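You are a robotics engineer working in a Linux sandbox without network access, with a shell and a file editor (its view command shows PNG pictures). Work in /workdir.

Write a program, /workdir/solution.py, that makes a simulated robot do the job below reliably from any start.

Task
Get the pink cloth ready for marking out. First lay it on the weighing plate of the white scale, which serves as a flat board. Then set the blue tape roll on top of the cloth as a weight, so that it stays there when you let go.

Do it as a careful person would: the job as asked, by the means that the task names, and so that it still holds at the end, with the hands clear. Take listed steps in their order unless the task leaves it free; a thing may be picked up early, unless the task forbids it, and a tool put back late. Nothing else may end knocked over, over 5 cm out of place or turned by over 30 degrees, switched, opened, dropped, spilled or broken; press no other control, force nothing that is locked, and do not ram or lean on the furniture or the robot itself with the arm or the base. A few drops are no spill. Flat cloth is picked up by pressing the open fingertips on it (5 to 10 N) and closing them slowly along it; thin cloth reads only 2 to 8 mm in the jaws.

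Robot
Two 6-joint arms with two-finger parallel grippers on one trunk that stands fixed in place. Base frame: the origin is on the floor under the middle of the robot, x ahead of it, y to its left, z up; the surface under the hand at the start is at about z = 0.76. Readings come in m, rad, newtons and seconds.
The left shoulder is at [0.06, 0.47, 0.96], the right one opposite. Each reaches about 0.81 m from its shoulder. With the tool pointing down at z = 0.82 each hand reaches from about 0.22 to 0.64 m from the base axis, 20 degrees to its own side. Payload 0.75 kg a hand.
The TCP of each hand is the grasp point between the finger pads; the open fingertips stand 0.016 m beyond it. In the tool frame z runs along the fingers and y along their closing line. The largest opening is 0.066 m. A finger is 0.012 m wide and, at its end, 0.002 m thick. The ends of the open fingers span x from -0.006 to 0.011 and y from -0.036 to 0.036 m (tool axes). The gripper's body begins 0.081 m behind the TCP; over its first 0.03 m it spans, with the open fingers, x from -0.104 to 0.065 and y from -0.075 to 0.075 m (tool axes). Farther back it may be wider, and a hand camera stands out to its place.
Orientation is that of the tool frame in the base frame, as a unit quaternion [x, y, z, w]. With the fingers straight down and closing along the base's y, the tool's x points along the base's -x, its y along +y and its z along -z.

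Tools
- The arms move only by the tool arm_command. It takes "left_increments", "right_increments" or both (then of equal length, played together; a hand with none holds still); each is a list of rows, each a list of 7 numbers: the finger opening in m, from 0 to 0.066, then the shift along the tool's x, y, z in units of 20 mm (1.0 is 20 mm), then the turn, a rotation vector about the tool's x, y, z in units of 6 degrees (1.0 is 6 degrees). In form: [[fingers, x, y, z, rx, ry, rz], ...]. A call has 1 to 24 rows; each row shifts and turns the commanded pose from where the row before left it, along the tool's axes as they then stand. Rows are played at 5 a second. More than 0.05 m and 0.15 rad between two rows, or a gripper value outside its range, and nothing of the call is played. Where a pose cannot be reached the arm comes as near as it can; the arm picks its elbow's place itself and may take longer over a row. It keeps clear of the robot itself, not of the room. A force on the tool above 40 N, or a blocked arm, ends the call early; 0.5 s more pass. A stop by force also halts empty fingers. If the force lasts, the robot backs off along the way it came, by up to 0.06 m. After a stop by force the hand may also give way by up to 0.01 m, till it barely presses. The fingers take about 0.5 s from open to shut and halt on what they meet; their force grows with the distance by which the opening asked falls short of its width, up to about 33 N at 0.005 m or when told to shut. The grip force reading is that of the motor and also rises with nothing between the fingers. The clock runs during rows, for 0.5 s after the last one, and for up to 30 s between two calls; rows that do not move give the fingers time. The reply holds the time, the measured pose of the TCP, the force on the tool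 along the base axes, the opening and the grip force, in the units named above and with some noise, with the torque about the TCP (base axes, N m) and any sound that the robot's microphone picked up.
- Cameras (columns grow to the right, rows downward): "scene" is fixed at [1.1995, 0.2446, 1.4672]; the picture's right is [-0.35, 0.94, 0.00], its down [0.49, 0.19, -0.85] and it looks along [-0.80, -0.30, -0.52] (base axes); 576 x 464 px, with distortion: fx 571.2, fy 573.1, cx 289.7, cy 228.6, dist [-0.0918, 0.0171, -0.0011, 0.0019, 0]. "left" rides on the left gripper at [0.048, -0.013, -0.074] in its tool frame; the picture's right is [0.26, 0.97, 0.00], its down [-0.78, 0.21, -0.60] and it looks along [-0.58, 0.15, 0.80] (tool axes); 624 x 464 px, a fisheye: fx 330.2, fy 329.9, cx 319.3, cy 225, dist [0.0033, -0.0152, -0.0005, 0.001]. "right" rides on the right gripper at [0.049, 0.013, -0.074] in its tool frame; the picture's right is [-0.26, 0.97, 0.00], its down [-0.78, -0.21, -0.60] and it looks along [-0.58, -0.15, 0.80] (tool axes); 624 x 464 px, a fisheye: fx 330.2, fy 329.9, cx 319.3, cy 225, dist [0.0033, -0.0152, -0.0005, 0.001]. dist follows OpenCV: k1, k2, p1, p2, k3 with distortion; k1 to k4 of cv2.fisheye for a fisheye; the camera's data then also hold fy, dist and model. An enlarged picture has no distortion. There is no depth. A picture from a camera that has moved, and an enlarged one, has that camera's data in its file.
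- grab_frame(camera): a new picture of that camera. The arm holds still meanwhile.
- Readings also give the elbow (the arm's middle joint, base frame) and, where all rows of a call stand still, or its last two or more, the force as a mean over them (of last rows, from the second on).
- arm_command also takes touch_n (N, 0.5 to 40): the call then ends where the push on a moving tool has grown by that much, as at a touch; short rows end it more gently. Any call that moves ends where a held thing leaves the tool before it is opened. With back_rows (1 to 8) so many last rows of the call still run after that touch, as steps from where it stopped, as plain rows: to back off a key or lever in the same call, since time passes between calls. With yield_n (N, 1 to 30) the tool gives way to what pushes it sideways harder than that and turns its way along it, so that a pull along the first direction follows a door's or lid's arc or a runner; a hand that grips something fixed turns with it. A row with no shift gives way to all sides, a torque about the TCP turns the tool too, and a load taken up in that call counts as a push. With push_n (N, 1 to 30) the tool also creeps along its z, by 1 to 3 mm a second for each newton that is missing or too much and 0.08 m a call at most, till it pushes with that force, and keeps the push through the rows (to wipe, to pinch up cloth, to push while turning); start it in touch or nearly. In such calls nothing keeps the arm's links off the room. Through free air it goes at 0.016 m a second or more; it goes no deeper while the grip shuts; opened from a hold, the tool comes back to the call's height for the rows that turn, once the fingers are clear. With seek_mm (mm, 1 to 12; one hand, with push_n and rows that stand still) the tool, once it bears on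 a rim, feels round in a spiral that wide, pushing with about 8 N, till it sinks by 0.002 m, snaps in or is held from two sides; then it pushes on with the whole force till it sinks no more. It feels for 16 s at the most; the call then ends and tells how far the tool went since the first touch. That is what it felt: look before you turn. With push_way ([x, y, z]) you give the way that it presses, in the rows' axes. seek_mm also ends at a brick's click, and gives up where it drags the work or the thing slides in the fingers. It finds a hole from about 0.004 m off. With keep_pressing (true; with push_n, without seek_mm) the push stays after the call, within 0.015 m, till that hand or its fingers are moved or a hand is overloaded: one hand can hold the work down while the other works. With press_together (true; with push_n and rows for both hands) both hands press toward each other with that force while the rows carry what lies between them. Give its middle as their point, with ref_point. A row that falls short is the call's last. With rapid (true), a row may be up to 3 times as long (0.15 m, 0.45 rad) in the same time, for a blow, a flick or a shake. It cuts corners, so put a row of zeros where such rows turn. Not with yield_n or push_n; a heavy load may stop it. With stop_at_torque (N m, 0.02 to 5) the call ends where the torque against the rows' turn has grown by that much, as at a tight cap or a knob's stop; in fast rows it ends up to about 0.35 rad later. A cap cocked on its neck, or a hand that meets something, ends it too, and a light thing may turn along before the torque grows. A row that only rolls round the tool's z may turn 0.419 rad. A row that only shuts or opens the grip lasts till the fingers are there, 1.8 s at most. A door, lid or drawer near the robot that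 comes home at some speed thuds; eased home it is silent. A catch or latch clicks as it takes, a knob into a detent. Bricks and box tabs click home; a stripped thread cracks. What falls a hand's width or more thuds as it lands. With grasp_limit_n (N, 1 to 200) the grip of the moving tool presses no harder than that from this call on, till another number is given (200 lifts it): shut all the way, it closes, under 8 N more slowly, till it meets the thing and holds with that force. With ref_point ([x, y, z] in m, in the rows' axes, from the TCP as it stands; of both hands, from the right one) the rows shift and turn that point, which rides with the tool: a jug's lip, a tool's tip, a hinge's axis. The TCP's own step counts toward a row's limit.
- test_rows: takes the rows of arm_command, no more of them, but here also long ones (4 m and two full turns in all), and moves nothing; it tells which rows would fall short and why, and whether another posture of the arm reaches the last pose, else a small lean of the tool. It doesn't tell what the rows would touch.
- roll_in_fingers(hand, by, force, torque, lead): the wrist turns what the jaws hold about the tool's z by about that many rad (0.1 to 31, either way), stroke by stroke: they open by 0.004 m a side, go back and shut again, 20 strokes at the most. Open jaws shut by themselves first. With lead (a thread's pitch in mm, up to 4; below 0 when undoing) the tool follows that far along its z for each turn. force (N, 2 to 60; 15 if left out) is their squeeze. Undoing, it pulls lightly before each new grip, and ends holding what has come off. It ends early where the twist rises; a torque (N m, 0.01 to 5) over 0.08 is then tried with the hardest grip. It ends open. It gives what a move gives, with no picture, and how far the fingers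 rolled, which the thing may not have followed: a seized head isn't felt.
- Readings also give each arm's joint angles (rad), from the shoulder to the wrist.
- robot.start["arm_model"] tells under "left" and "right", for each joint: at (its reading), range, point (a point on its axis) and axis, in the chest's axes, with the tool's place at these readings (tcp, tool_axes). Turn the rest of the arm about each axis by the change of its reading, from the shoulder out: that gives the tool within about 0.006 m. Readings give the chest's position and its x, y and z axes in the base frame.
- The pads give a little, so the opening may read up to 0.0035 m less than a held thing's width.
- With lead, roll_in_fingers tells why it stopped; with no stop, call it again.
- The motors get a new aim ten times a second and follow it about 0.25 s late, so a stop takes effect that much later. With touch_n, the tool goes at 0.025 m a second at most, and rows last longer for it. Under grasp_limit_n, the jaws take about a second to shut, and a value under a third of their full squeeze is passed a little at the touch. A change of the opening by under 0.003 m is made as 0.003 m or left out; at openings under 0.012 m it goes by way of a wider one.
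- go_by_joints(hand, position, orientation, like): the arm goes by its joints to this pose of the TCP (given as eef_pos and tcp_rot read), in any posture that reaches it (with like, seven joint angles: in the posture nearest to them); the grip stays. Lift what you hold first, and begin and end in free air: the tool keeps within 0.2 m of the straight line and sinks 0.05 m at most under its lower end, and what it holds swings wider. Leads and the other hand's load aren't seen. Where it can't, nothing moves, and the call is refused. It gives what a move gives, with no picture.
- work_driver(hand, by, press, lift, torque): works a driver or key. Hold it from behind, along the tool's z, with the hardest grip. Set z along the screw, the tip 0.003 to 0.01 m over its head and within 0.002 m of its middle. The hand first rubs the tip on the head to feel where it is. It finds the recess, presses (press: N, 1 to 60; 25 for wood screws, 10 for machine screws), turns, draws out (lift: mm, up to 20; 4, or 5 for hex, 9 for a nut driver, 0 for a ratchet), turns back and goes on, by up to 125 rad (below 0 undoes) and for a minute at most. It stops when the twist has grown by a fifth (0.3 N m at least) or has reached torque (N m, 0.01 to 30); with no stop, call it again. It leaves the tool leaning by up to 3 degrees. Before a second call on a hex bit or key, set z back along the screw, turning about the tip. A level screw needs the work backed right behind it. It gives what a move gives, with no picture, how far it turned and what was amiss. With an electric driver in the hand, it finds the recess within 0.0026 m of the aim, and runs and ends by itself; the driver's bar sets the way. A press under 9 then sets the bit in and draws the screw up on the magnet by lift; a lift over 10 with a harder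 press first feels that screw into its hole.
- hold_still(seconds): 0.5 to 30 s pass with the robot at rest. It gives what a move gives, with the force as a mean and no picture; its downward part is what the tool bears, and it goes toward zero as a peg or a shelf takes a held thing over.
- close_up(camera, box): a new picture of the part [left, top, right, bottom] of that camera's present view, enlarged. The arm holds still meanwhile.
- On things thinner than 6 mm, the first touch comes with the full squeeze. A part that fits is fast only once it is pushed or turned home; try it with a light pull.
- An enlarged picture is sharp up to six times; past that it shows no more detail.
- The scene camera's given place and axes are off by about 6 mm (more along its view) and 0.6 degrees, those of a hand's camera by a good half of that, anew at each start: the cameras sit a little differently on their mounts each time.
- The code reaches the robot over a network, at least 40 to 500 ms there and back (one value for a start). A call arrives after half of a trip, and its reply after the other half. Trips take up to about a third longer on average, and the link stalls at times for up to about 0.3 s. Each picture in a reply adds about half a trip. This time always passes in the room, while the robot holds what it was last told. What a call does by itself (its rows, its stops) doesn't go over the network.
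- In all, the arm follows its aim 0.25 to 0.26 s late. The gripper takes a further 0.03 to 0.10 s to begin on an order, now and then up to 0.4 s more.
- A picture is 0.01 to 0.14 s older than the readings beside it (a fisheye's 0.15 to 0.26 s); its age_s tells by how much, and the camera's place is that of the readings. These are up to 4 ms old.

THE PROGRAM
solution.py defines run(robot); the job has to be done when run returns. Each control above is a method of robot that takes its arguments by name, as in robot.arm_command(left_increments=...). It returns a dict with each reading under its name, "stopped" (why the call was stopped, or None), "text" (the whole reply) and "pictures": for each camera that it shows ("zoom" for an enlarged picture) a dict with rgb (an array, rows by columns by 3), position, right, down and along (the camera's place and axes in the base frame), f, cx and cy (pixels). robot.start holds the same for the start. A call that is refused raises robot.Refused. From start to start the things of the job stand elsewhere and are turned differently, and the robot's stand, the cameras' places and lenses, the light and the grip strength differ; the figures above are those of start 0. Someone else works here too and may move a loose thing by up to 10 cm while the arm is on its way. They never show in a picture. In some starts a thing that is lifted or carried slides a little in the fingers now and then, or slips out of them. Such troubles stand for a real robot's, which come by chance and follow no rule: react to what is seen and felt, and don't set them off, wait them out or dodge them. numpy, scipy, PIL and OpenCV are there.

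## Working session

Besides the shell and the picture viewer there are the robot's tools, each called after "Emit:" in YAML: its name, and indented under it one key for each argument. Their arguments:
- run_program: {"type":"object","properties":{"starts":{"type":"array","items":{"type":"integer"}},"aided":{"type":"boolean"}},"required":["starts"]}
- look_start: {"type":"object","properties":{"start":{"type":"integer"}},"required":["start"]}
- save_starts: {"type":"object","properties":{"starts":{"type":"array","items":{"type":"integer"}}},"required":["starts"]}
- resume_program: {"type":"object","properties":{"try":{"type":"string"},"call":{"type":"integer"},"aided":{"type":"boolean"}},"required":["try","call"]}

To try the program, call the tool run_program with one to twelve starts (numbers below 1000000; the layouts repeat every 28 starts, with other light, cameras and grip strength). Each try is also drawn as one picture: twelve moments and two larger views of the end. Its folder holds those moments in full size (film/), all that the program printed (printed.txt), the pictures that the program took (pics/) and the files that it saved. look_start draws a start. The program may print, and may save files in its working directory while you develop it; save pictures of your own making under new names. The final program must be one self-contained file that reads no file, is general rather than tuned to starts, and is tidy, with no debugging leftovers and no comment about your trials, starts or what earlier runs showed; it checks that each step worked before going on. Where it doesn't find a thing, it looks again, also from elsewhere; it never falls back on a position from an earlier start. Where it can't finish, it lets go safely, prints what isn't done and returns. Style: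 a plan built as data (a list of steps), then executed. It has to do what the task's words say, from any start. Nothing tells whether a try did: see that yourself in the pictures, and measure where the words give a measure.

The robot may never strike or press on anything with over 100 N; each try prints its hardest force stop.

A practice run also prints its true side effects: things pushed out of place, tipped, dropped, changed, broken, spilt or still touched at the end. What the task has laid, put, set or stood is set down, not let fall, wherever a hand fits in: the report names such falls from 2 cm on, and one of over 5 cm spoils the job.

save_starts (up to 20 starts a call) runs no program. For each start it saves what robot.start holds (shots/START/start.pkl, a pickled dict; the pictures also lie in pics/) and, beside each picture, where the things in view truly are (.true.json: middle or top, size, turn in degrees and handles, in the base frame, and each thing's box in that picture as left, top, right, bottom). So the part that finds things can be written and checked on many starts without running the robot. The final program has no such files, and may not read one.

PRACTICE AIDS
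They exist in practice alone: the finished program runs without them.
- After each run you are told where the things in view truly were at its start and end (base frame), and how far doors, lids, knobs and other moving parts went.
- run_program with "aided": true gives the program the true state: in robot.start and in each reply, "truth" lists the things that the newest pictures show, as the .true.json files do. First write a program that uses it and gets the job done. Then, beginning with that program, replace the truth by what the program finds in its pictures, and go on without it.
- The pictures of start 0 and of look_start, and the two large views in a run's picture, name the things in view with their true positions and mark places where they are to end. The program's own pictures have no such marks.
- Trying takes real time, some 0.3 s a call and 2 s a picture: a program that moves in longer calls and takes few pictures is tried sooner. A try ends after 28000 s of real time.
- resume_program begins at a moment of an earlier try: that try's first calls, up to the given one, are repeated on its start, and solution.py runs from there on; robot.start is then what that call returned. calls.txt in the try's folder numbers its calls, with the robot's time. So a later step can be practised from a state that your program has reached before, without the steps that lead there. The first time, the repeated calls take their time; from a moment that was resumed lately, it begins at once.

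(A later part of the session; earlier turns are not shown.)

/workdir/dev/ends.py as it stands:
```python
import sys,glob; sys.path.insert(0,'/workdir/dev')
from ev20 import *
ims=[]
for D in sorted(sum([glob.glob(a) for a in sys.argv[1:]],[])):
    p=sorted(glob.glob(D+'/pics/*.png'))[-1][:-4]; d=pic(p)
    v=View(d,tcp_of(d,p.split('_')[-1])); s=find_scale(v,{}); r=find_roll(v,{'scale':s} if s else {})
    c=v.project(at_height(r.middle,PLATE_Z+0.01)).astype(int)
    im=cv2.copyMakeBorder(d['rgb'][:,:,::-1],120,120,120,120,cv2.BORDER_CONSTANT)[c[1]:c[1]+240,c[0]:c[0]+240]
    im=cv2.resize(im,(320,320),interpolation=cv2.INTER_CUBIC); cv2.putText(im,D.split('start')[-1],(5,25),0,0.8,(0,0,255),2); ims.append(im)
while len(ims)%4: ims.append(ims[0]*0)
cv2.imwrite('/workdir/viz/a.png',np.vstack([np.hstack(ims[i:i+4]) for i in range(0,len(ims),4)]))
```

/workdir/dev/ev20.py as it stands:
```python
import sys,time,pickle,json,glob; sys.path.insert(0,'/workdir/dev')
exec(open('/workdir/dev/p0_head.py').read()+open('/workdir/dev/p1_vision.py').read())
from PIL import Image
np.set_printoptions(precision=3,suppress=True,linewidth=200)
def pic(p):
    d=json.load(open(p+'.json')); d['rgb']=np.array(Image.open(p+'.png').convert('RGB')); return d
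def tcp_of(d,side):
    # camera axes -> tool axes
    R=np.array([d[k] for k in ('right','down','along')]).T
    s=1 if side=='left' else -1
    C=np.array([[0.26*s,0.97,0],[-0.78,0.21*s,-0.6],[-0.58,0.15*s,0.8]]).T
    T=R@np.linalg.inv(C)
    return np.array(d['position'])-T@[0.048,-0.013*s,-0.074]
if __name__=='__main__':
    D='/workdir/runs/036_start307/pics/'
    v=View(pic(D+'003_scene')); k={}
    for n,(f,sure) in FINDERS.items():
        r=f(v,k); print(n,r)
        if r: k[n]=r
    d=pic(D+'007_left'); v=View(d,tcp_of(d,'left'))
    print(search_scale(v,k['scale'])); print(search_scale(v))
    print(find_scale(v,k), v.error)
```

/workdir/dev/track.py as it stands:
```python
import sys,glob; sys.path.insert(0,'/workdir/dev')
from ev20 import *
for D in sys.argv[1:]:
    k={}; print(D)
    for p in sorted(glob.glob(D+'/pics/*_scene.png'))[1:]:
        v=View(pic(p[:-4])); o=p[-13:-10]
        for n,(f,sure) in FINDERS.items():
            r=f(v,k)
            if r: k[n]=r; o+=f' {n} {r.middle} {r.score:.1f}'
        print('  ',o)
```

Emit:
run_program:
  starts: [622,623,624,625,626,627,628,629,633,634,637,642]

```text
start 622: the program ran to its end; ended at 155 s after 100 calls; force stops 0; side effects: none; picture: runs/043_start622/film.png
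truly, at the start (base frame, m): pink cloth middle [0.431, -0.051, 0.778], its own corners [[0.426, -0.045, 0.761], [0.451, -0.069, 0.761], [0.444, -0.045, 0.761], [0.415, -0.038, 0.761]], 31% lying open; kitchen scale pan top [0.342, 0.14, 0.778], turned -90.0 degrees; masking tape middle [0.277, -0.095, 0.772], turned 39.0 degrees; kitchen scale middle [0.324, 0.14, 0.769], turned -90.0 degrees; kitchen scale tare button middle [0.238, 0.085, 0.779], slid to -0.0 (shut 0.0, open 0.002); fan shell middle [0.442, -0.348, 0.809], turned -67.0 degrees; fan shell middle [0.479, -0.353, 0.824], turned -71.0 degrees; fan shell middle [0.35, -0.364, 0.797], turned 31.0 degrees; foam tray middle [0.375, -0.375, 0.785], turned -88.0 degrees; small button middle [0.295, -0.533, 0.782], turned 15.0 degrees; small button middle [0.275, -0.534, 0.787], turned 100.0 degrees; small button middle [0.277, -0.532, 0.783], turned 53.0 degrees; small button middle [0.303, -0.538, 0.782], turned 32.0 degrees; small button middle [0.285, -0.535, 0.781], turned -62.0 degrees; small button middle [0.253, -0.528, 0.785], turned -121.0 degrees; small button middle [0.292, -0.543, 0.789], turned -38.0 degrees
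truly, at the end (base frame, m): pink cloth middle [0.344, 0.153, 0.782], its own corners [[0.332, 0.16, 0.78], [0.418, 0.068, 0.783], [0.333, 0.159, 0.779], [0.333, 0.169, 0.779]], 46% lying open; kitchen scale pan top [0.342, 0.14, 0.778], turned -90.0 degrees; masking tape middle [0.335, 0.157, 0.794], turned 59.0 degrees; fan shell middle [0.35, -0.364, 0.797], turned 31.0 degrees; foam tray middle [0.375, -0.375, 0.785], turned -88.0 degrees; fan shell middle [0.442, -0.348, 0.809], turned -67.0 degrees; fan shell middle [0.479, -0.353, 0.824], turned -71.0 degrees; small button middle [0.275, -0.534, 0.787], turned 100.0 degrees; small button middle [0.253, -0.528, 0.785], turned -121.0 degrees; small button middle [0.295, -0.533, 0.782], turned 15.0 degrees; small button middle [0.277, -0.532, 0.783], turned 53.0 degrees; small button middle [0.262, -0.532, 0.784], turned -106.0 degrees; small button middle [0.292, -0.543, 0.789], turned -38.0 degrees; small button middle [0.285, -0.535, 0.781], turned -62.0 degrees; small button middle [0.267, -0.533, 0.782], turned 1.0 degrees; small button middle [0.303, -0.538, 0.782], turned 32.0 degrees
truly, parts that move: kitchen scale tare button slides from 0 (shut) to 2 (open) mm: -0 at the start, -0 to -0 on the way, -0 at the end; socket lead turns from 0 (shut) to 105 (open) degrees: -80 at the start, -80 to -80 on the way, -80 at the end; socket lead turns from 0 (shut) to 105 (open) degrees: -80 at the start, -80 to -80 on the way, -80 at the end
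Working so that the cloth lies on the weighing plate.
Working so that the tape roll rests on the cloth.
Done: the cloth lies on the plate with the tape roll on it.

start 623: the program ran to its end; ended at 257 s after 141 calls; force stops 0; side effects: none; picture: runs/043_start623/film.png
truly, at the start (base frame, m): pink cloth middle [0.431, -0.001, 0.778], its own corners [[0.426, 0.005, 0.761], [0.451, -0.019, 0.761], [0.444, 0.005, 0.761], [0.415, 0.012, 0.761]], 31% lying open; kitchen scale pan top [0.342, 0.19, 0.778], turned -90.0 degrees; masking tape middle [0.285, -0.044, 0.772], turned 174.0 degrees; kitchen scale middle [0.324, 0.19, 0.769], turned -90.0 degrees; kitchen scale tare button middle [0.238, 0.135, 0.779], slid to -0.0 (shut 0.0, open 0.002); fan shell middle [0.442, -0.298, 0.809], turned -67.0 degrees; fan shell middle [0.35, -0.314, 0.797], turned 31.0 degrees; fan shell middle [0.479, -0.303, 0.824], turned -71.0 degrees; foam tray middle [0.375, -0.325, 0.785], turned -88.0 degrees
truly, at the end (base frame, m): pink cloth middle [0.348, 0.198, 0.782], its own corners [[0.345, 0.195, 0.781], [0.419, 0.111, 0.788], [0.344, 0.184, 0.779], [0.326, 0.218, 0.779]], 50% lying open; kitchen scale pan top [0.342, 0.19, 0.778], turned -90.0 degrees; masking tape middle [0.353, 0.201, 0.793], turned -176.0 degrees; fan shell middle [0.35, -0.314, 0.797], turned 31.0 degrees; foam tray middle [0.375, -0.325, 0.785], turned -88.0 degrees; fan shell middle [0.442, -0.298, 0.809], turned -67.0 degrees; small button middle [0.275, -0.484, 0.787], turned 100.0 degrees; small button middle [0.295, -0.483, 0.782], turned 15.0 degrees; small button middle [0.292, -0.493, 0.789], turned -38.0 degrees; small button middle [0.277, -0.482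, 0.783], turned 53.0 degrees; fan shell middle [0.479, -0.303, 0.824], turned -71.0 degrees; small button middle [0.253, -0.478, 0.785], turned -121.0 degrees; small button middle [0.262, -0.482, 0.784], turned -106.0 degrees; small button middle [0.285, -0.485, 0.781], turned -62.0 degrees; small button middle [0.267, -0.483, 0.782], turned 1.0 degrees; small button middle [0.303, -0.488, 0.782], turned 32.0 degrees
truly, parts that move: kitchen scale tare button slides from 0 (shut) to 2 (open) mm: -0 at the start, -0 to -0 on the way, -0 at the end; socket lead turns from 0 (shut) to 105 (open) degrees: -80 at the start, -80 to -80 on the way, -80 at the end; socket lead turns from 0 (shut) to 105 (open) degrees: -80 at the start, -80 to -80 on the way, -80 at the end; socket lead turns from 0 (shut) to 105 (open) degrees: -0 at the start, -0 to -0 on the way, -0 at the end; socket lead turns from 0 (shut) to 105 (open) degrees: -0 at the start, -0 to -0 on the way, -0 at the end; socket lead turns from 0 (shut) to 105 (open) degrees: 0 at the start, 0 to 0 on the way, 0 at the end; socket lead turns from 0 (shut) to 105 (open) degrees: -0 at the start, -0 to -0 on the way, -0 at the end; socket lead turns from 0 (shut) to 105 (open) degrees: -0 at the start, -0 to -0 on the way, -0 at the end
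Working so that the cloth lies on the weighing plate.
Working so that the tape roll rests on the cloth.
Setback: a finger met something before it was astride the roll
Working so that the tape roll rests on the cloth.
Done: the cloth lies on the plate with the tape roll on it.

start 624: the program ran to its end; ended at 171 s after 102 calls; force stops 0; side effects: none; picture: runs/043_start624/film.png
truly, at the start (base frame, m): pink cloth middle [0.431, -0.151, 0.778], its own corners [[0.426, -0.145, 0.761], [0.451, -0.169, 0.761], [0.444, -0.145, 0.761], [0.415, -0.138, 0.761]], 31% lying open; kitchen scale pan top [0.368, 0.054, 0.778], turned -90.0 degrees; masking tape middle [0.282, -0.232, 0.772], turned -13.0 degrees; fan shell middle [0.479, -0.453, 0.824], turned -71.0 degrees; fan shell middle [0.442, -0.448, 0.809], turned -67.0 degrees; fan shell middle [0.351, -0.464, 0.797], turned 31.0 degrees; foam tray middle [0.375, -0.475, 0.785], turned -88.0 degrees; kitchen scale tare button middle [0.264, -0.001, 0.779], slid to -0.0 (shut 0.0, open 0.002); kitchen scale middle [0.35, 0.054, 0.769], turned -90.0 degrees; small button middle [0.295, -0.632, 0.782], turned 15.0 degrees; small button middle [0.275, -0.634, 0.787], turned 100.0 degrees; small button middle [0.277, -0.632, 0.783], turned 53.0 degrees; small button middle [0.303, -0.638, 0.782], turned 32.0 degrees; small button middle [0.292, -0.643, 0.789], turned -38.0 degrees; small button middle [0.286, -0.635, 0.781], turned -62.0 degrees; small button middle [0.254, -0.628, 0.785], turned -121.0 degrees
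truly, at the end (base frame, m): pink cloth middle [0.378, 0.04, 0.782], its own corners [[0.38, 0.041, 0.786], [0.379, 0.036, 0.779], [0.387, 0.047, 0.78], [0.387, 0.044, 0.779]], 41% lying open; kitchen scale pan top [0.368, 0.054, 0.778], turned -90.0 degrees; masking tape middle [0.374, 0.037, 0.795], turned -65.0 degrees; fan shell middle [0.351, -0.464, 0.797], turned 31.0 degrees; wired fan shell middle [0.34, 0.46, 0.777], turned 4.0 degrees; foam tray middle [0.375, -0.475, 0.785], turned -88.0 degrees; fan shell middle [0.442, -0.448, 0.809], turned -67.0 degrees; charging socket middle [0.363, 0.462, 0.77], turned 4.0 degrees; passed tote middle [0.335, 0.49, 0.79], turned -92.0 degrees; fan shell middle [0.479, -0.453, 0.824], turned -71.0 degrees; wired fan shell middle [0.34, 0.535, 0.777], turned -2.0 degrees; small button middle [0.254, -0.628, 0.785], turned -121.0 degrees; small button middle [0.275, -0.634, 0.787], turned 100.0 degrees; small button middle [0.295, -0.632, 0.782], turned 15.0 degrees; small button middle [0.277, -0.632, 0.783], turned 53.0 degrees; small button middle [0.262, -0.632, 0.784], turned -106.0 degrees
truly, parts that move: kitchen scale tare button slides from 0 (shut) to 2 (open) mm: -0 at the start, -0 to -0 on the way, -0 at the end; socket lead turns from 0 (shut) to 105 (open) degrees: -80 at the start, -80 to -80 on the way, -80 at the end; socket lead turns from 0 (shut) to 105 (open) degrees: -80 at the start, -80 to -80 on the way, -80 at the end; socket lead turns from 0 (shut) to 105 (open) degrees: -80 at the start, -80 to -80 on the way, -80 at the end
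Working so that the cloth lies on the weighing plate.
Working so that the tape roll rests on the cloth.
Done: the cloth lies on the plate with the tape roll on it.

start 625: the program ran to its end; ended at 188 s after 120 calls; force stops 0; side effects: none; picture: runs/043_start625/film.png
truly, at the start (base frame, m): pink cloth middle [0.431, -0.051, 0.778], its own corners [[0.426, -0.045, 0.761], [0.451, -0.069, 0.761], [0.444, -0.045, 0.761], [0.415, -0.038, 0.761]], 31% lying open; kitchen scale pan top [0.33, 0.14, 0.778], turned -90.0 degrees; masking tape middle [0.309, -0.162, 0.772], turned 97.0 degrees; fan shell middle [0.479, -0.353, 0.824], turned -71.0 degrees; fan shell middle [0.442, -0.348, 0.809], turned -67.0 degrees; kitchen scale middle [0.312, 0.14, 0.769], turned -90.0 degrees; fan shell middle [0.35, -0.364, 0.797], turned 31.0 degrees; foam tray middle [0.375, -0.375, 0.785], turned -88.0 degrees; kitchen scale tare button middle [0.226, 0.085, 0.779], slid to -0.0 (shut 0.0, open 0.002); small button middle [0.295, -0.533, 0.782], turned 15.0 degrees; small button middle [0.303, -0.538, 0.782], turned 32.0 degrees; small button middle [0.275, -0.534, 0.787], turned 100.0 degrees; small button middle [0.277, -0.532, 0.783], turned 53.0 degrees; small button middle [0.285, -0.535, 0.781], turned -62.0 degrees; small button middle [0.292, -0.543, 0.789], turned -38.0 degrees; small button middle [0.253, -0.528, 0.785], turned -121.0 degrees
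truly, at the end (base frame, m): pink cloth middle [0.329, 0.138, 0.782], its own corners [[0.333, 0.148, 0.779], [0.343, 0.111, 0.779], [0.334, 0.143, 0.779], [0.319, 0.149, 0.779]], 42% lying open; kitchen scale pan top [0.33, 0.14, 0.778], turned -90.0 degrees; masking tape middle [0.332, 0.137, 0.795], turned 174.0 degrees; fan shell middle [0.35, -0.364, 0.797], turned 31.0 degrees; foam tray middle [0.375, -0.375, 0.785], turned -88.0 degrees; fan shell middle [0.442, -0.348, 0.809], turned -67.0 degrees; fan shell middle [0.479, -0.353, 0.824], turned -71.0 degrees; small button middle [0.275, -0.534, 0.787], turned 100.0 degrees; small button middle [0.295, -0.533, 0.782], turned 15.0 degrees; small button middle [0.253, -0.528, 0.785], turned -121.0 degrees; small button middle [0.277, -0.532, 0.783], turned 53.0 degrees; small button middle [0.262, -0.532, 0.784], turned -106.0 degrees; small button middle [0.292, -0.543, 0.789], turned -38.0 degrees; small button middle [0.285, -0.535, 0.781], turned -62.0 degrees; small button middle [0.267, -0.533, 0.782], turned 1.0 degrees; small button middle [0.303, -0.538, 0.782], turned 32.0 degrees
truly, parts that move: kitchen scale tare button slides from 0 (shut) to 2 (open) mm: -0 at the start, -0 to -0 on the way, -0 at the end; socket lead turns from 0 (shut) to 105 (open) degrees: -80 at the start, -80 to -80 on the way, -80 at the end; socket lead turns from 0 (shut) to 105 (open) degrees: -80 at the start, -80 to -80 on the way, -80 at the end; socket lead turns from 0 (shut) to 105 (open) degrees: -80 at the start, -80 to -80 on the way, -80 at the end
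Working so that the cloth lies on the weighing plate.
Working so that the tape roll rests on the cloth.
Setback: a finger met something before it was astride the roll
Working so that the tape roll rests on the cloth.
Done: the cloth lies on the plate with the tape roll on it.

start 626: the program ran to its end; ended at 168 s after 101 calls; force stops 0; side effects: none; picture: runs/043_start626/film.png
truly, at the start (base frame, m): pink cloth middle [0.431, -0.051, 0.778], its own corners [[0.426, -0.045, 0.761], [0.451, -0.069, 0.761], [0.444, -0.045, 0.761], [0.415, -0.038, 0.761]], 31% lying open; kitchen scale pan top [0.329, 0.14, 0.778], turned -90.0 degrees; masking tape middle [0.286, -0.103, 0.772], turned -23.0 degrees; kitchen scale middle [0.311, 0.14, 0.769], turned -90.0 degrees; kitchen scale tare button middle [0.225, 0.085, 0.779], slid to -0.0 (shut 0.0, open 0.002); fan shell middle [0.479, -0.353, 0.824], turned -71.0 degrees; fan shell middle [0.442, -0.348, 0.809], turned -67.0 degrees; fan shell middle [0.35, -0.364, 0.797], turned 31.0 degrees; foam tray middle [0.375, -0.375, 0.785], turned -88.0 degrees; small button middle [0.295, -0.533, 0.782], turned 15.0 degrees; small button middle [0.275, -0.534, 0.787], turned 100.0 degrees; small button middle [0.277, -0.532, 0.783], turned 53.0 degrees; small button middle [0.303, -0.538, 0.782], turned 32.0 degrees; small button middle [0.285, -0.535, 0.781], turned -62.0 degrees; small button middle [0.292, -0.543, 0.789], turned -38.0 degrees; small button middle [0.253, -0.528, 0.785], turned -121.0 degrees
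truly, at the end (base frame, m): pink cloth middle [0.319, 0.144, 0.783], its own corners [[0.328, 0.157, 0.78], [0.358, 0.118, 0.78], [0.294, 0.133, 0.779], [0.282, 0.2, 0.781]], 40% lying open; kitchen scale pan top [0.329, 0.14, 0.778], turned -90.0 degrees; masking tape middle [0.316, 0.147, 0.796], turned -6.0 degrees; fan shell middle [0.35, -0.364, 0.797], turned 31.0 degrees; foam tray middle [0.375, -0.375, 0.785], turned -88.0 degrees; fan shell middle [0.442, -0.348, 0.809], turned -67.0 degrees; fan shell middle [0.479, -0.353, 0.824], turned -71.0 degrees; small button middle [0.275, -0.534, 0.787], turned 100.0 degrees; small button middle [0.295, -0.533, 0.782], turned 15.0 degrees; small button middle [0.277, -0.532, 0.783], turned 53.0 degrees; small button middle [0.253, -0.528, 0.785], turned -121.0 degrees; small button middle [0.292, -0.543, 0.789], turned -38.0 degrees; small button middle [0.262, -0.532, 0.784], turned -106.0 degrees; small button middle [0.285, -0.535, 0.781], turned -62.0 degrees; small button middle [0.267, -0.533, 0.782], turned 1.0 degrees; small button middle [0.303, -0.538, 0.782], turned 32.0 degrees
truly, parts that move: kitchen scale tare button slides from 0 (shut) to 2 (open) mm: -0 at the start, -0 to -0 on the way, -0 at the end; socket lead turns from 0 (shut) to 105 (open) degrees: -80 at the start, -80 to -80 on the way, -80 at the end; socket lead turns from 0 (shut) to 105 (open) degrees: -80 at the start, -80 to -80 on the way, -80 at the end
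Working so that the cloth lies on the weighing plate.
Working so that the tape roll rests on the cloth.
Done: the cloth lies on the plate with the tape roll on it.

start 627: the program ran to its end; ended at 155 s after 102 calls; force stops 0; side effects: none; picture: runs/043_start627/film.png
truly, at the start (base frame, m): pink cloth middle [0.431, -0.201, 0.778], its own corners [[0.426, -0.195, 0.761], [0.451, -0.219, 0.761], [0.444, -0.195, 0.761], [0.415, -0.188, 0.761]], 31% lying open; kitchen scale pan top [0.368, 0.019, 0.778], turned -90.0 degrees; masking tape middle [0.289, -0.17, 0.772], turned -153.0 degrees; kitchen scale middle [0.35, 0.019, 0.769], turned -90.0 degrees; kitchen scale tare button middle [0.264, -0.036, 0.779], slid to -0.0 (shut 0.0, open 0.002); fan shell middle [0.442, -0.498, 0.809], turned -67.0 degrees; fan shell middle [0.479, -0.503, 0.824], turned -71.0 degrees; fan shell middle [0.351, -0.514, 0.797], turned 31.0 degrees; foam tray middle [0.375, -0.525, 0.785], turned -88.0 degrees
truly, at the end (base frame, m): pink cloth middle [0.365, 0.015, 0.782], its own corners [[0.366, 0.009, 0.786], [0.363, 0.016, 0.78], [0.384, 0.017, 0.779], [0.365, 0.013, 0.779]], 36% lying open; kitchen scale pan top [0.368, 0.019, 0.778], turned -90.0 degrees; masking tape middle [0.364, 0.016, 0.796], turned 166.0 degrees; socket lead middle [0.338, 0.406, 0.783], turned to -80.0 degrees (shut 0.0, open 105.0); wired fan shell middle [0.34, 0.41, 0.777], turned 4.0 degrees; passed tote middle [0.335, 0.44, 0.79], turned -92.0 degrees; charging socket middle [0.363, 0.412, 0.77], turned 4.0 degrees; wired fan shell middle [0.34, 0.485, 0.777], turned -2.0 degrees; fan shell middle [0.351, -0.514, 0.797], turned 31.0 degrees; fan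 shell middle [0.442, -0.498, 0.809], turned -67.0 degrees; foam tray middle [0.375, -0.525, 0.785], turned -88.0 degrees; fan shell middle [0.479, -0.503, 0.824], turned -71.0 degrees; small button middle [0.254, -0.678, 0.785], turned -121.0 degrees; small button middle [0.275, -0.684, 0.787], turned 100.0 degrees; small button middle [0.295, -0.682, 0.782], turned 15.0 degrees; small button middle [0.277, -0.682, 0.783], turned 53.0 degrees
truly, parts that move: kitchen scale tare button slides from 0 (shut) to 2 (open) mm: -0 at the start, -0 to -0 on the way, -0 at the end; socket lead turns from 0 (shut) to 105 (open) degrees: -80 at the start, -80 to -80 on the way, -80 at the end; socket lead turns from 0 (shut) to 105 (open) degrees: -80 at the start, -80 to -80 on the way, -80 at the end; socket lead turns from 0 (shut) to 105 (open) degrees: -80 at the start, -80 to -80 on the way, -80 at the end
Working so that the cloth lies on the weighing plate.
Working so that the tape roll rests on the cloth.
Done: the cloth lies on the plate with the tape roll on it.

start 628: the program ran to its end; ended at 128 s after 98 calls; force stops 0; side effects: none; picture: runs/043_start628/film.png
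truly, at the start (base frame, m): pink cloth middle [0.481, -0.201, 0.778], its own corners [[0.476, -0.195, 0.761], [0.501, -0.219, 0.761], [0.494, -0.195, 0.761], [0.465, -0.188, 0.761]], 31% lying open; kitchen scale pan top [0.392, -0.01, 0.778], turned -90.0 degrees; masking tape middle [0.316, -0.205, 0.772], turned -86.0 degrees; kitchen scale tare button middle [0.288, -0.065, 0.779], slid to -0.0 (shut 0.0, open 0.002); kitchen scale middle [0.374, -0.01, 0.769], turned -90.0 degrees; fan shell middle [0.4, -0.514, 0.797], turned 31.0 degrees; fan shell middle [0.492, -0.498, 0.809], turned -67.0 degrees; foam tray middle [0.425, -0.525, 0.785], turned -88.0 degrees; fan shell middle [0.529, -0.503, 0.824], turned -71.0 degrees; small button middle [0.303, -0.678, 0.785], turned -121.0 degrees
truly, at the end (base frame, m): pink cloth middle [0.393, -0.011, 0.782], its own corners [[0.39, -0.017, 0.786], [0.391, -0.013, 0.779], [0.391, 0.013, 0.779], [0.393, -0.009, 0.779]], 39% lying open; kitchen scale pan top [0.392, -0.01, 0.778], turned -90.0 degrees; masking tape middle [0.382, -0.015, 0.795], turned -130.0 degrees; socket lead middle [0.388, 0.406, 0.783], turned to -80.0 degrees (shut 0.0, open 105.0); wired fan shell middle [0.39, 0.41, 0.777], turned 4.0 degrees; passed tote middle [0.385, 0.44, 0.79], turned -92.0 degrees; socket lead middle [0.388, 0.484, 0.783], turned to -80.0 degrees (shut 0.0, open 105.0); fan shell middle [0.4, -0.514, 0.797], turned 31.0 degrees; wired fan shell middle [0.39, 0.485, 0.777], turned -2.0 degrees; foam tray middle [0.425, -0.525, 0.785], turned -88.0 degrees; fan shell middle [0.492, -0.498, 0.809], turned -67.0 degrees; fan shell middle [0.529, -0.503, 0.824], turned -71.0 degrees; kitchen scale tare button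 middle [0.288, -0.065, 0.779], slid to -0.0 (shut 0.0, open 0.002); small button middle [0.303, -0.678, 0.785], turned -121.0 degrees; small button middle [0.325, -0.684, 0.787], turned 100.0 degrees; small button middle [0.312, -0.682, 0.784], turned -106.0 degrees
truly, parts that move: kitchen scale tare button slides from 0 (shut) to 2 (open) mm: -0 at the start, -0 to -0 on the way, -0 at the end; socket lead turns from 0 (shut) to 105 (open) degrees: -80 at the start, -80 to -80 on the way, -80 at the end; socket lead turns from 0 (shut) to 105 (open) degrees: -80 at the start, -80 to -80 on the way, -80 at the end
Working so that the cloth lies on the weighing plate.
Working so that the tape roll rests on the cloth.
Done: the cloth lies on the plate with the tape roll on it.

start 629: the program ran to its end; ended at 150 s after 106 calls; force stops 0; side effects: none; picture: runs/043_start629/film.png
truly, at the start (base frame, m): pink cloth middle [0.481, -0.101, 0.778], its own corners [[0.476, -0.095, 0.761], [0.501, -0.119, 0.761], [0.494, -0.095, 0.761], [0.465, -0.088, 0.761]], 31% lying open; kitchen scale pan top [0.418, 0.118, 0.778], turned -90.0 degrees; masking tape middle [0.32, -0.054, 0.772], turned 95.0 degrees; kitchen scale tare button middle [0.314, 0.063, 0.779], slid to -0.0 (shut 0.0, open 0.002); kitchen scale middle [0.4, 0.118, 0.769], turned -90.0 degrees; fan shell middle [0.4, -0.414, 0.797], turned 31.0 degrees; fan shell middle [0.492, -0.398, 0.809], turned -67.0 degrees; fan shell middle [0.529, -0.403, 0.824], turned -71.0 degrees; foam tray middle [0.425, -0.425, 0.785], turned -88.0 degrees; socket lead middle [0.388, 0.506, 0.783], turned to -80.0 degrees (shut 0.0, open 105.0)
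truly, at the end (base frame, m): pink cloth middle [0.42, 0.11, 0.782], its own corners [[0.423, 0.106, 0.788], [0.44, 0.104, 0.779], [0.442, 0.13, 0.779], [0.426, 0.111, 0.779]], 37% lying open; kitchen scale pan top [0.418, 0.118, 0.778], turned -90.0 degrees; masking tape middle [0.42, 0.115, 0.795], turned 94.0 degrees; fan shell middle [0.4, -0.414, 0.797], turned 31.0 degrees; foam tray middle [0.425, -0.425, 0.785], turned -88.0 degrees; socket lead middle [0.388, 0.506, 0.783], turned to -80.0 degrees (shut 0.0, open 105.0); fan shell middle [0.492, -0.398, 0.809], turned -67.0 degrees; wired fan shell middle [0.39, 0.51, 0.777], turned 4.0 degrees; fan shell middle [0.529, -0.403, 0.824], turned -71.0 degrees; charging socket middle [0.414, 0.512, 0.77], turned 4.0 degrees; passed tote middle [0.385, 0.54, 0.79], turned -92.0 degrees; small button middle [0.303, -0.578, 0.785], turned -121.0 degrees; small button middle [0.325, -0.584, 0.787], turned 100.0 degrees; small button middle [0.312, -0.582, 0.784], turned -106.0 degrees; small button middle [0.327, -0.582, 0.783], turned 53.0 degrees; small button middle [0.317, -0.583, 0.782], turned 1.0 degrees
truly, parts that move: kitchen scale tare button slides from 0 (shut) to 2 (open) mm: -0 at the start, -0 to -0 on the way, -0 at the end; socket lead turns from 0 (shut) to 105 (open) degrees: -80 at the start, -80 to -80 on the way, -80 at the end; socket lead turns from 0 (shut) to 105 (open) degrees: -80 at the start, -80 to -80 on the way, -80 at the end; socket lead turns from 0 (shut) to 105 (open) degrees: -80 at the start, -80 to -80 on the way, -80 at the end
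Working so that the cloth lies on the weighing plate.
Working so that the tape roll rests on the cloth.
Done: the cloth lies on the plate with the tape roll on it.

start 633: the program ran to its end; ended at 199 s after 145 calls; force stops 0; side effects: none; picture: runs/043_start633/film.png
truly, at the start (base frame, m): pink cloth middle [0.431, -0.101, 0.778], its own corners [[0.426, -0.095, 0.761], [0.451, -0.119, 0.761], [0.444, -0.095, 0.761], [0.415, -0.088, 0.761]], 31% lying open; kitchen scale pan top [0.368, 0.113, 0.778], turned -90.0 degrees; masking tape middle [0.293, -0.131, 0.772], turned 100.0 degrees; fan shell middle [0.479, -0.403, 0.824], turned -71.0 degrees; fan shell middle [0.442, -0.398, 0.809], turned -67.0 degrees; fan shell middle [0.351, -0.414, 0.797], turned 31.0 degrees; foam tray middle [0.375, -0.425, 0.785], turned -88.0 degrees; kitchen scale tare button middle [0.264, 0.058, 0.779], slid to -0.0 (shut 0.0, open 0.002); kitchen scale middle [0.35, 0.113, 0.769], turned -90.0 degrees; small button middle [0.295, -0.582, 0.782], turned 15.0 degrees; small button middle [0.303, -0.588, 0.782], turned 32.0 degrees; small button middle [0.292, -0.593, 0.789], turned -38.0 degrees; small button middle [0.275, -0.584, 0.787], turned 100.0 degrees; small button middle [0.277, -0.582, 0.783], turned 53.0 degrees; small button middle [0.286, -0.585, 0.781], turned -62.0 degrees; small button middle [0.306, -0.6, 0.782], turned 49.0 degrees
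truly, at the end (base frame, m): pink cloth middle [0.373, 0.093, 0.783], its own corners [[0.351, 0.092, 0.786], [0.346, 0.06, 0.779], [0.4, 0.065, 0.779], [0.361, 0.098, 0.779]], 34% lying open; kitchen scale pan top [0.368, 0.113, 0.778], turned -90.0 degrees; masking tape middle [0.355, 0.099, 0.796], turned 59.0 degrees; fan shell middle [0.351, -0.414, 0.797], turned 31.0 degrees; foam tray middle [0.375, -0.425, 0.785], turned -88.0 degrees; fan shell middle [0.442, -0.398, 0.809], turned -67.0 degrees; fan shell middle [0.479, -0.403, 0.824], turned -71.0 degrees; socket lead middle [0.338, 0.506, 0.783], turned to -80.0 degrees (shut 0.0, open 105.0); wired fan shell middle [0.34, 0.51, 0.777], turned 4.0 degrees; charging socket middle [0.363, 0.512, 0.77], turned 4.0 degrees; passed tote middle [0.335, 0.54, 0.79], turned -92.0 degrees; small button middle [0.275, -0.584, 0.787], turned 100.0 degrees; small button middle [0.254, -0.578, 0.785], turned -121.0 degrees; small button middle [0.295, -0.582, 0.782], turned 15.0 degrees; small button middle [0.277, -0.582, 0.783], turned 53.0 degrees; small button middle [0.262, -0.582, 0.784], turned -106.0 degrees
truly, parts that move: kitchen scale tare button slides from 0 (shut) to 2 (open) mm: -0 at the start, -0 to -0 on the way, -0 at the end; socket lead turns from 0 (shut) to 105 (open) degrees: -80 at the start, -80 to -80 on the way, -80 at the end; socket lead turns from 0 (shut) to 105 (open) degrees: -80 at the start, -80 to -80 on the way, -80 at the end; socket lead turns from 0 (shut) to 105 (open) degrees: -80 at the start, -80 to -80 on the way, -80 at the end
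Working so that the cloth lies on the weighing plate.
Setback: the cloth is not in the fingers
Working so that the cloth lies on the weighing plate.
Working so that the tape roll rests on the cloth.
Done: the cloth lies on the plate with the tape roll on it.

start 634: the program ran to its end; ended at 170 s after 101 calls; force stops 0; side effects: none; picture: runs/043_start634/film.png
truly, at the start (base frame, m): pink cloth middle [0.481, -0.101, 0.778], its own corners [[0.476, -0.095, 0.761], [0.501, -0.119, 0.761], [0.494, -0.095, 0.761], [0.465, -0.088, 0.761]], 31% lying open; kitchen scale pan top [0.381, 0.09, 0.778], turned -90.0 degrees; masking tape middle [0.316, -0.112, 0.772], turned -32.0 degrees; kitchen scale middle [0.363, 0.09, 0.769], turned -90.0 degrees; kitchen scale tare button middle [0.277, 0.035, 0.779], slid to -0.0 (shut 0.0, open 0.002); fan shell middle [0.4, -0.414, 0.797], turned 31.0 degrees; fan shell middle [0.492, -0.398, 0.809], turned -67.0 degrees; fan shell middle [0.529, -0.403, 0.824], turned -71.0 degrees; foam tray middle [0.425, -0.425, 0.785], turned -88.0 degrees; socket lead middle [0.388, 0.506, 0.783], turned to -80.0 degrees (shut 0.0, open 105.0)
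truly, at the end (base frame, m): pink cloth middle [0.383, 0.081, 0.782], its own corners [[0.382, 0.087, 0.784], [0.42, 0.035, 0.782], [0.387, 0.1, 0.779], [0.385, 0.089, 0.779]], 40% lying open; kitchen scale pan top [0.381, 0.09, 0.778], turned -90.0 degrees; masking tape middle [0.381, 0.088, 0.795], turned -36.0 degrees; fan shell middle [0.4, -0.414, 0.797], turned 31.0 degrees; foam tray middle [0.425, -0.425, 0.785], turned -88.0 degrees; socket lead middle [0.388, 0.506, 0.783], turned to -80.0 degrees (shut 0.0, open 105.0); fan shell middle [0.492, -0.398, 0.809], turned -67.0 degrees; wired fan shell middle [0.39, 0.51, 0.777], turned 4.0 degrees; fan shell middle [0.529, -0.403, 0.824], turned -71.0 degrees; charging socket middle [0.414, 0.512, 0.77], turned 4.0 degrees; passed tote middle [0.385, 0.54, 0.79], turned -92.0 degrees; small button middle [0.303, -0.578, 0.785], turned -121.0 degrees; small button middle [0.325, -0.584, 0.787], turned 100.0 degrees; small button middle [0.312, -0.582, 0.784], turned -106.0 degrees; small button middle [0.327, -0.582, 0.783], turned 53.0 degrees; small button middle [0.317, -0.583, 0.782], turned 1.0 degrees
truly, parts that move: kitchen scale tare button slides from 0 (shut) to 2 (open) mm: -0 at the start, -0 to -0 on the way, -0 at the end; socket lead turns from 0 (shut) to 105 (open) degrees: -80 at the start, -80 to -80 on the way, -80 at the end; socket lead turns from 0 (shut) to 105 (open) degrees: -80 at the start, -80 to -80 on the way, -80 at the end; socket lead turns from 0 (shut) to 105 (open) degrees: -80 at the start, -80 to -80 on the way, -80 at the end
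Working so that the cloth lies on the weighing plate.
Working so that the tape roll rests on the cloth.
Done: the cloth lies on the plate with the tape roll on it.

start 637: the program ran to its end; ended at 127 s after 103 calls; force stops 0; side effects: none; picture: runs/043_start637/film.png
truly, at the start (base frame, m): pink cloth middle [0.481, -0.001, 0.778], its own corners [[0.476, 0.005, 0.761], [0.501, -0.019, 0.761], [0.494, 0.005, 0.761], [0.465, 0.012, 0.761]], 31% lying open; kitchen scale pan top [0.418, 0.206, 0.778], turned -90.0 degrees; masking tape middle [0.338, -0.046, 0.772], turned 63.0 degrees; kitchen scale tare button middle [0.314, 0.151, 0.779], slid to -0.0 (shut 0.0, open 0.002); kitchen scale middle [0.4, 0.206, 0.769], turned -90.0 degrees; fan shell middle [0.4, -0.314, 0.797], turned 31.0 degrees; foam tray middle [0.425, -0.325, 0.785], turned -88.0 degrees; fan shell middle [0.492, -0.298, 0.809], turned -67.0 degrees; fan shell middle [0.529, -0.303, 0.824], turned -71.0 degrees
truly, at the end (base frame, m): pink cloth middle [0.419, 0.215, 0.782], its own corners [[0.416, 0.23, 0.784], [0.526, 0.161, 0.772], [0.411, 0.215, 0.779], [0.365, 0.234, 0.779]], 49% lying open; kitchen scale pan top [0.418, 0.206, 0.778], turned -90.0 degrees; masking tape middle [0.429, 0.219, 0.793], turned 52.0 degrees; fan shell middle [0.4, -0.314, 0.797], turned 31.0 degrees; small button middle [0.303, -0.478, 0.785], turned -121.0 degrees; small button middle [0.325, -0.484, 0.787], turned 100.0 degrees; small button middle [0.312, -0.482, 0.784], turned -106.0 degrees; small button middle [0.327, -0.482, 0.783], turned 53.0 degrees; small button middle [0.317, -0.483, 0.782], turned 1.0 degrees; small button middle [0.342, -0.493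, 0.789], turned -38.0 degrees; small button middle [0.345, -0.483, 0.782], turned 15.0 degrees; small button middle [0.298, -0.49, 0.784], turned -44.0 degrees; small button middle [0.302, -0.486, 0.78], turned -13.0 degrees; small button middle [0.335, -0.485, 0.781], turned -62.0 degrees; foam tray middle [0.425, -0.325, 0.785], turned -88.0 degrees; small button middle [0.353, -0.488, 0.782], turned 32.0 degrees
truly, parts that move: kitchen scale tare button slides from 0 (shut) to 2 (open) mm: -0 at the start, -0 to -0 on the way, -0 at the end; socket lead turns from 0 (shut) to 105 (open) degrees: -80 at the start, -80 to -80 on the way, -80 at the end; socket lead turns from 0 (shut) to 105 (open) degrees: -80 at the start, -80 to -80 on the way, -80 at the end
Working so that the cloth lies on the weighing plate.
Working so that the tape roll rests on the cloth.
Done: the cloth lies on the plate with the tape roll on it.

start 642: the program ran to its end; ended at 138 s after 101 calls; force stops 0; side effects: none; picture: runs/043_start642/film.png
truly, at the start (base frame, m): pink cloth middle [0.481, -0.001, 0.778], its own corners [[0.476, 0.005, 0.761], [0.501, -0.019, 0.761], [0.494, 0.005, 0.761], [0.465, 0.012, 0.761]], 31% lying open; kitchen scale pan top [0.385, 0.19, 0.778], turned -90.0 degrees; masking tape middle [0.323, -0.009, 0.772], turned -26.0 degrees; kitchen scale middle [0.367, 0.19, 0.769], turned -90.0 degrees; kitchen scale tare button middle [0.281, 0.135, 0.779], slid to -0.0 (shut 0.0, open 0.002); fan shell middle [0.401, -0.314, 0.797], turned 31.0 degrees; fan shell middle [0.492, -0.298, 0.809], turned -67.0 degrees; fan shell middle [0.529, -0.303, 0.824], turned -71.0 degrees; foam tray middle [0.425, -0.325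, 0.785], turned -88.0 degrees
truly, at the end (base frame, m): pink cloth middle [0.391, 0.194, 0.783], its own corners [[0.383, 0.209, 0.79], [0.462, 0.123, 0.78], [0.383, 0.196, 0.781], [0.367, 0.216, 0.779]], 40% lying open; kitchen scale pan top [0.385, 0.19, 0.778], turned -90.0 degrees; masking tape middle [0.396, 0.196, 0.794], turned -22.0 degrees; fan shell middle [0.401, -0.314, 0.797], turned 31.0 degrees; small button middle [0.304, -0.478, 0.785], turned -121.0 degrees; small button middle [0.325, -0.484, 0.787], turned 100.0 degrees; small button middle [0.312, -0.482, 0.784], turned -106.0 degrees; small button middle [0.317, -0.483, 0.782], turned 1.0 degrees; small button middle [0.298, -0.49, 0.784], turned -44.0 degrees; small button middle [0.342, -0.493, 0.789], turned -38.0 degrees; small button middle [0.345, -0.482, 0.782], turned 15.0 degrees; small button middle [0.302, -0.486, 0.78], turned -13.0 degrees; foam tray middle [0.425, -0.325, 0.785], turned -88.0 degrees; small button middle [0.336, -0.485, 0.781], turned -62.0 degrees; small button middle [0.317, -0.496, 0.782], turned -127.0 degrees; small button middle [0.312, -0.493, 0.779], turned 44.0 degrees
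truly, parts that move: kitchen scale tare button slides from 0 (shut) to 2 (open) mm: -0 at the start, -0 to -0 on the way, -0 at the end; socket lead turns from 0 (shut) to 105 (open) degrees: -80 at the start, -80 to -80 on the way, -80 at the end; socket lead turns from 0 (shut) to 105 (open) degrees: -80 at the start, -80 to -80 on the way, -80 at the end
Working so that the cloth lies on the weighing plate.
Working so that the tape roll rests on the cloth.
Done: the cloth lies on the plate with the tape roll on it.
```

```bash
cd /workdir && cmp solution.py dev/solution_v21.py && echo same && wc -l solution.py && python3 dev/ends.py 'runs/043_*'; python3 dev/track.py runs/043_start623 runs/043_start625 runs/043_start633 2>&1 | tail -80
```

```text
same
1012 solution.py
runs/043_start623
   004 scale [0.329 0.178] 1.5 cloth [ 0.454 -0.014] 0.6
   008 cloth [ 0.44  -0.018] 1.0
   012 scale [0.329 0.177] 1.9 cloth [ 0.44  -0.018] 1.0 roll [ 0.292 -0.063] 0.9
   057 scale [0.329 0.178] 1.7 cloth [0.347 0.171] 0.9
   069 scale [0.328 0.178] 1.7 cloth [0.36  0.189] 0.8
   073
   077 scale [0.328 0.177] 1.8 cloth [0.36  0.189] 1.0 roll [ 0.292 -0.063] 0.9
   098 scale [0.329 0.178] 1.7 cloth [0.36  0.192] 0.9 roll [0.279 0.009] 0.5
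   101
   105 scale [0.328 0.177] 1.8 cloth [0.36  0.189] 1.0 roll [0.281 0.01 ] 1.0
   142 scale [0.329 0.178] 1.7 cloth [0.355 0.192] 0.9 roll [0.356 0.141] 0.5
   164 scale [0.329 0.178] 1.7 cloth [0.361 0.193] 0.9 roll [0.359 0.194] 0.9
runs/043_start625
   003 scale [0.308 0.149] 1.3 cloth [ 0.428 -0.042] 1.0 roll [ 0.305 -0.154] 1.0
   046 scale [0.308 0.149] 1.4 cloth [0.341 0.161] 0.9 roll [ 0.305 -0.154] 1.0
   058 scale [0.308 0.149] 1.6 cloth [0.321 0.14 ] 1.0 roll [ 0.305 -0.154] 1.0
   081 scale [0.307 0.149] 1.6 cloth [0.321 0.14 ] 1.0 roll [ 0.366 -0.158] 1.0
   120 scale [0.308 0.149] 1.4 cloth [0.319 0.128] 0.8
   139 scale [0.307 0.149] 1.6 cloth [0.318 0.14 ] 1.0 roll [0.332 0.152] 1.0
runs/043_start633
   003 scale [0.35  0.116] 1.6 cloth [ 0.421 -0.103] 1.0 roll [ 0.293 -0.128] 1.0
   052 scale [0.35  0.116] 1.9 cloth [ 0.39  -0.109] 1.0 roll [ 0.293 -0.128] 0.8
   095 scale [0.35  0.116] 1.7 cloth [0.358 0.121] 0.9 roll [ 0.293 -0.128] 1.0
   107 scale [0.35  0.116] 1.9 cloth [0.384 0.09 ] 1.0 roll [ 0.293 -0.128] 1.0
   144 scale [0.35  0.116] 1.5 cloth [0.382 0.091] 1.0 roll [0.314 0.166] 0.4
   166 scale [0.35  0.116] 1.8 cloth [0.388 0.079] 1.0 roll [0.351 0.107] 0.9
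```

```bash
cd /workdir && for s in 623 625 633; do echo "== $s"; cat runs/043_start$s/printed.txt; done; echo == 506; cat runs/042_start506/printed.txt; echo == 508; cat runs/042_start508/printed.txt; ls runs | tail -30
```

```text
== 623
Working so that the cloth lies on the weighing plate.
Working so that the tape roll rests on the cloth.
Setback: a finger met something before it was astride the roll
Working so that the tape roll rests on the cloth.
Done: the cloth lies on the plate with the tape roll on it.
== 625
Working so that the cloth lies on the weighing plate.
Working so that the tape roll rests on the cloth.
Setback: a finger met something before it was astride the roll
Working so that the tape roll rests on the cloth.
Done: the cloth lies on the plate with the tape roll on it.
== 633
Working so that the cloth lies on the weighing plate.
Setback: the cloth is not in the fingers
Working so that the cloth lies on the weighing plate.
Working so that the tape roll rests on the cloth.
Done: the cloth lies on the plate with the tape roll on it.
== 506
Working so that the cloth lies on the weighing plate.
Setback: the cloth is not in the fingers
Working so that the cloth lies on the weighing plate.
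Working so that the cloth lies on the weighing plate.
Working so that the tape roll rests on the cloth.
Done: the cloth lies on the plate with the tape roll on it.
== 508
Working so that the cloth lies on the weighing plate.
Working so that the tape roll rests on the cloth.
Setback: stopped in row 5 (right hand): the held thing left the tool; the commanded pose is now the measured one
Working so that the tape roll rests on the cloth.
Done: the cloth lies on the plate with the tape roll on it.
040_start401
040_start420
041_start428
041_start429
041_start441
041_start448
042_start504
042_start505
042_start506
042_start507
042_start508
042_start509
042_start520
042_start524
042_start527
042_start528
042_start529
042_start531
043_start622
043_start623
043_start624
043_start625
043_start626
043_start627
043_start628
043_start629
043_start633
043_start634
043_start637
043_start642
```

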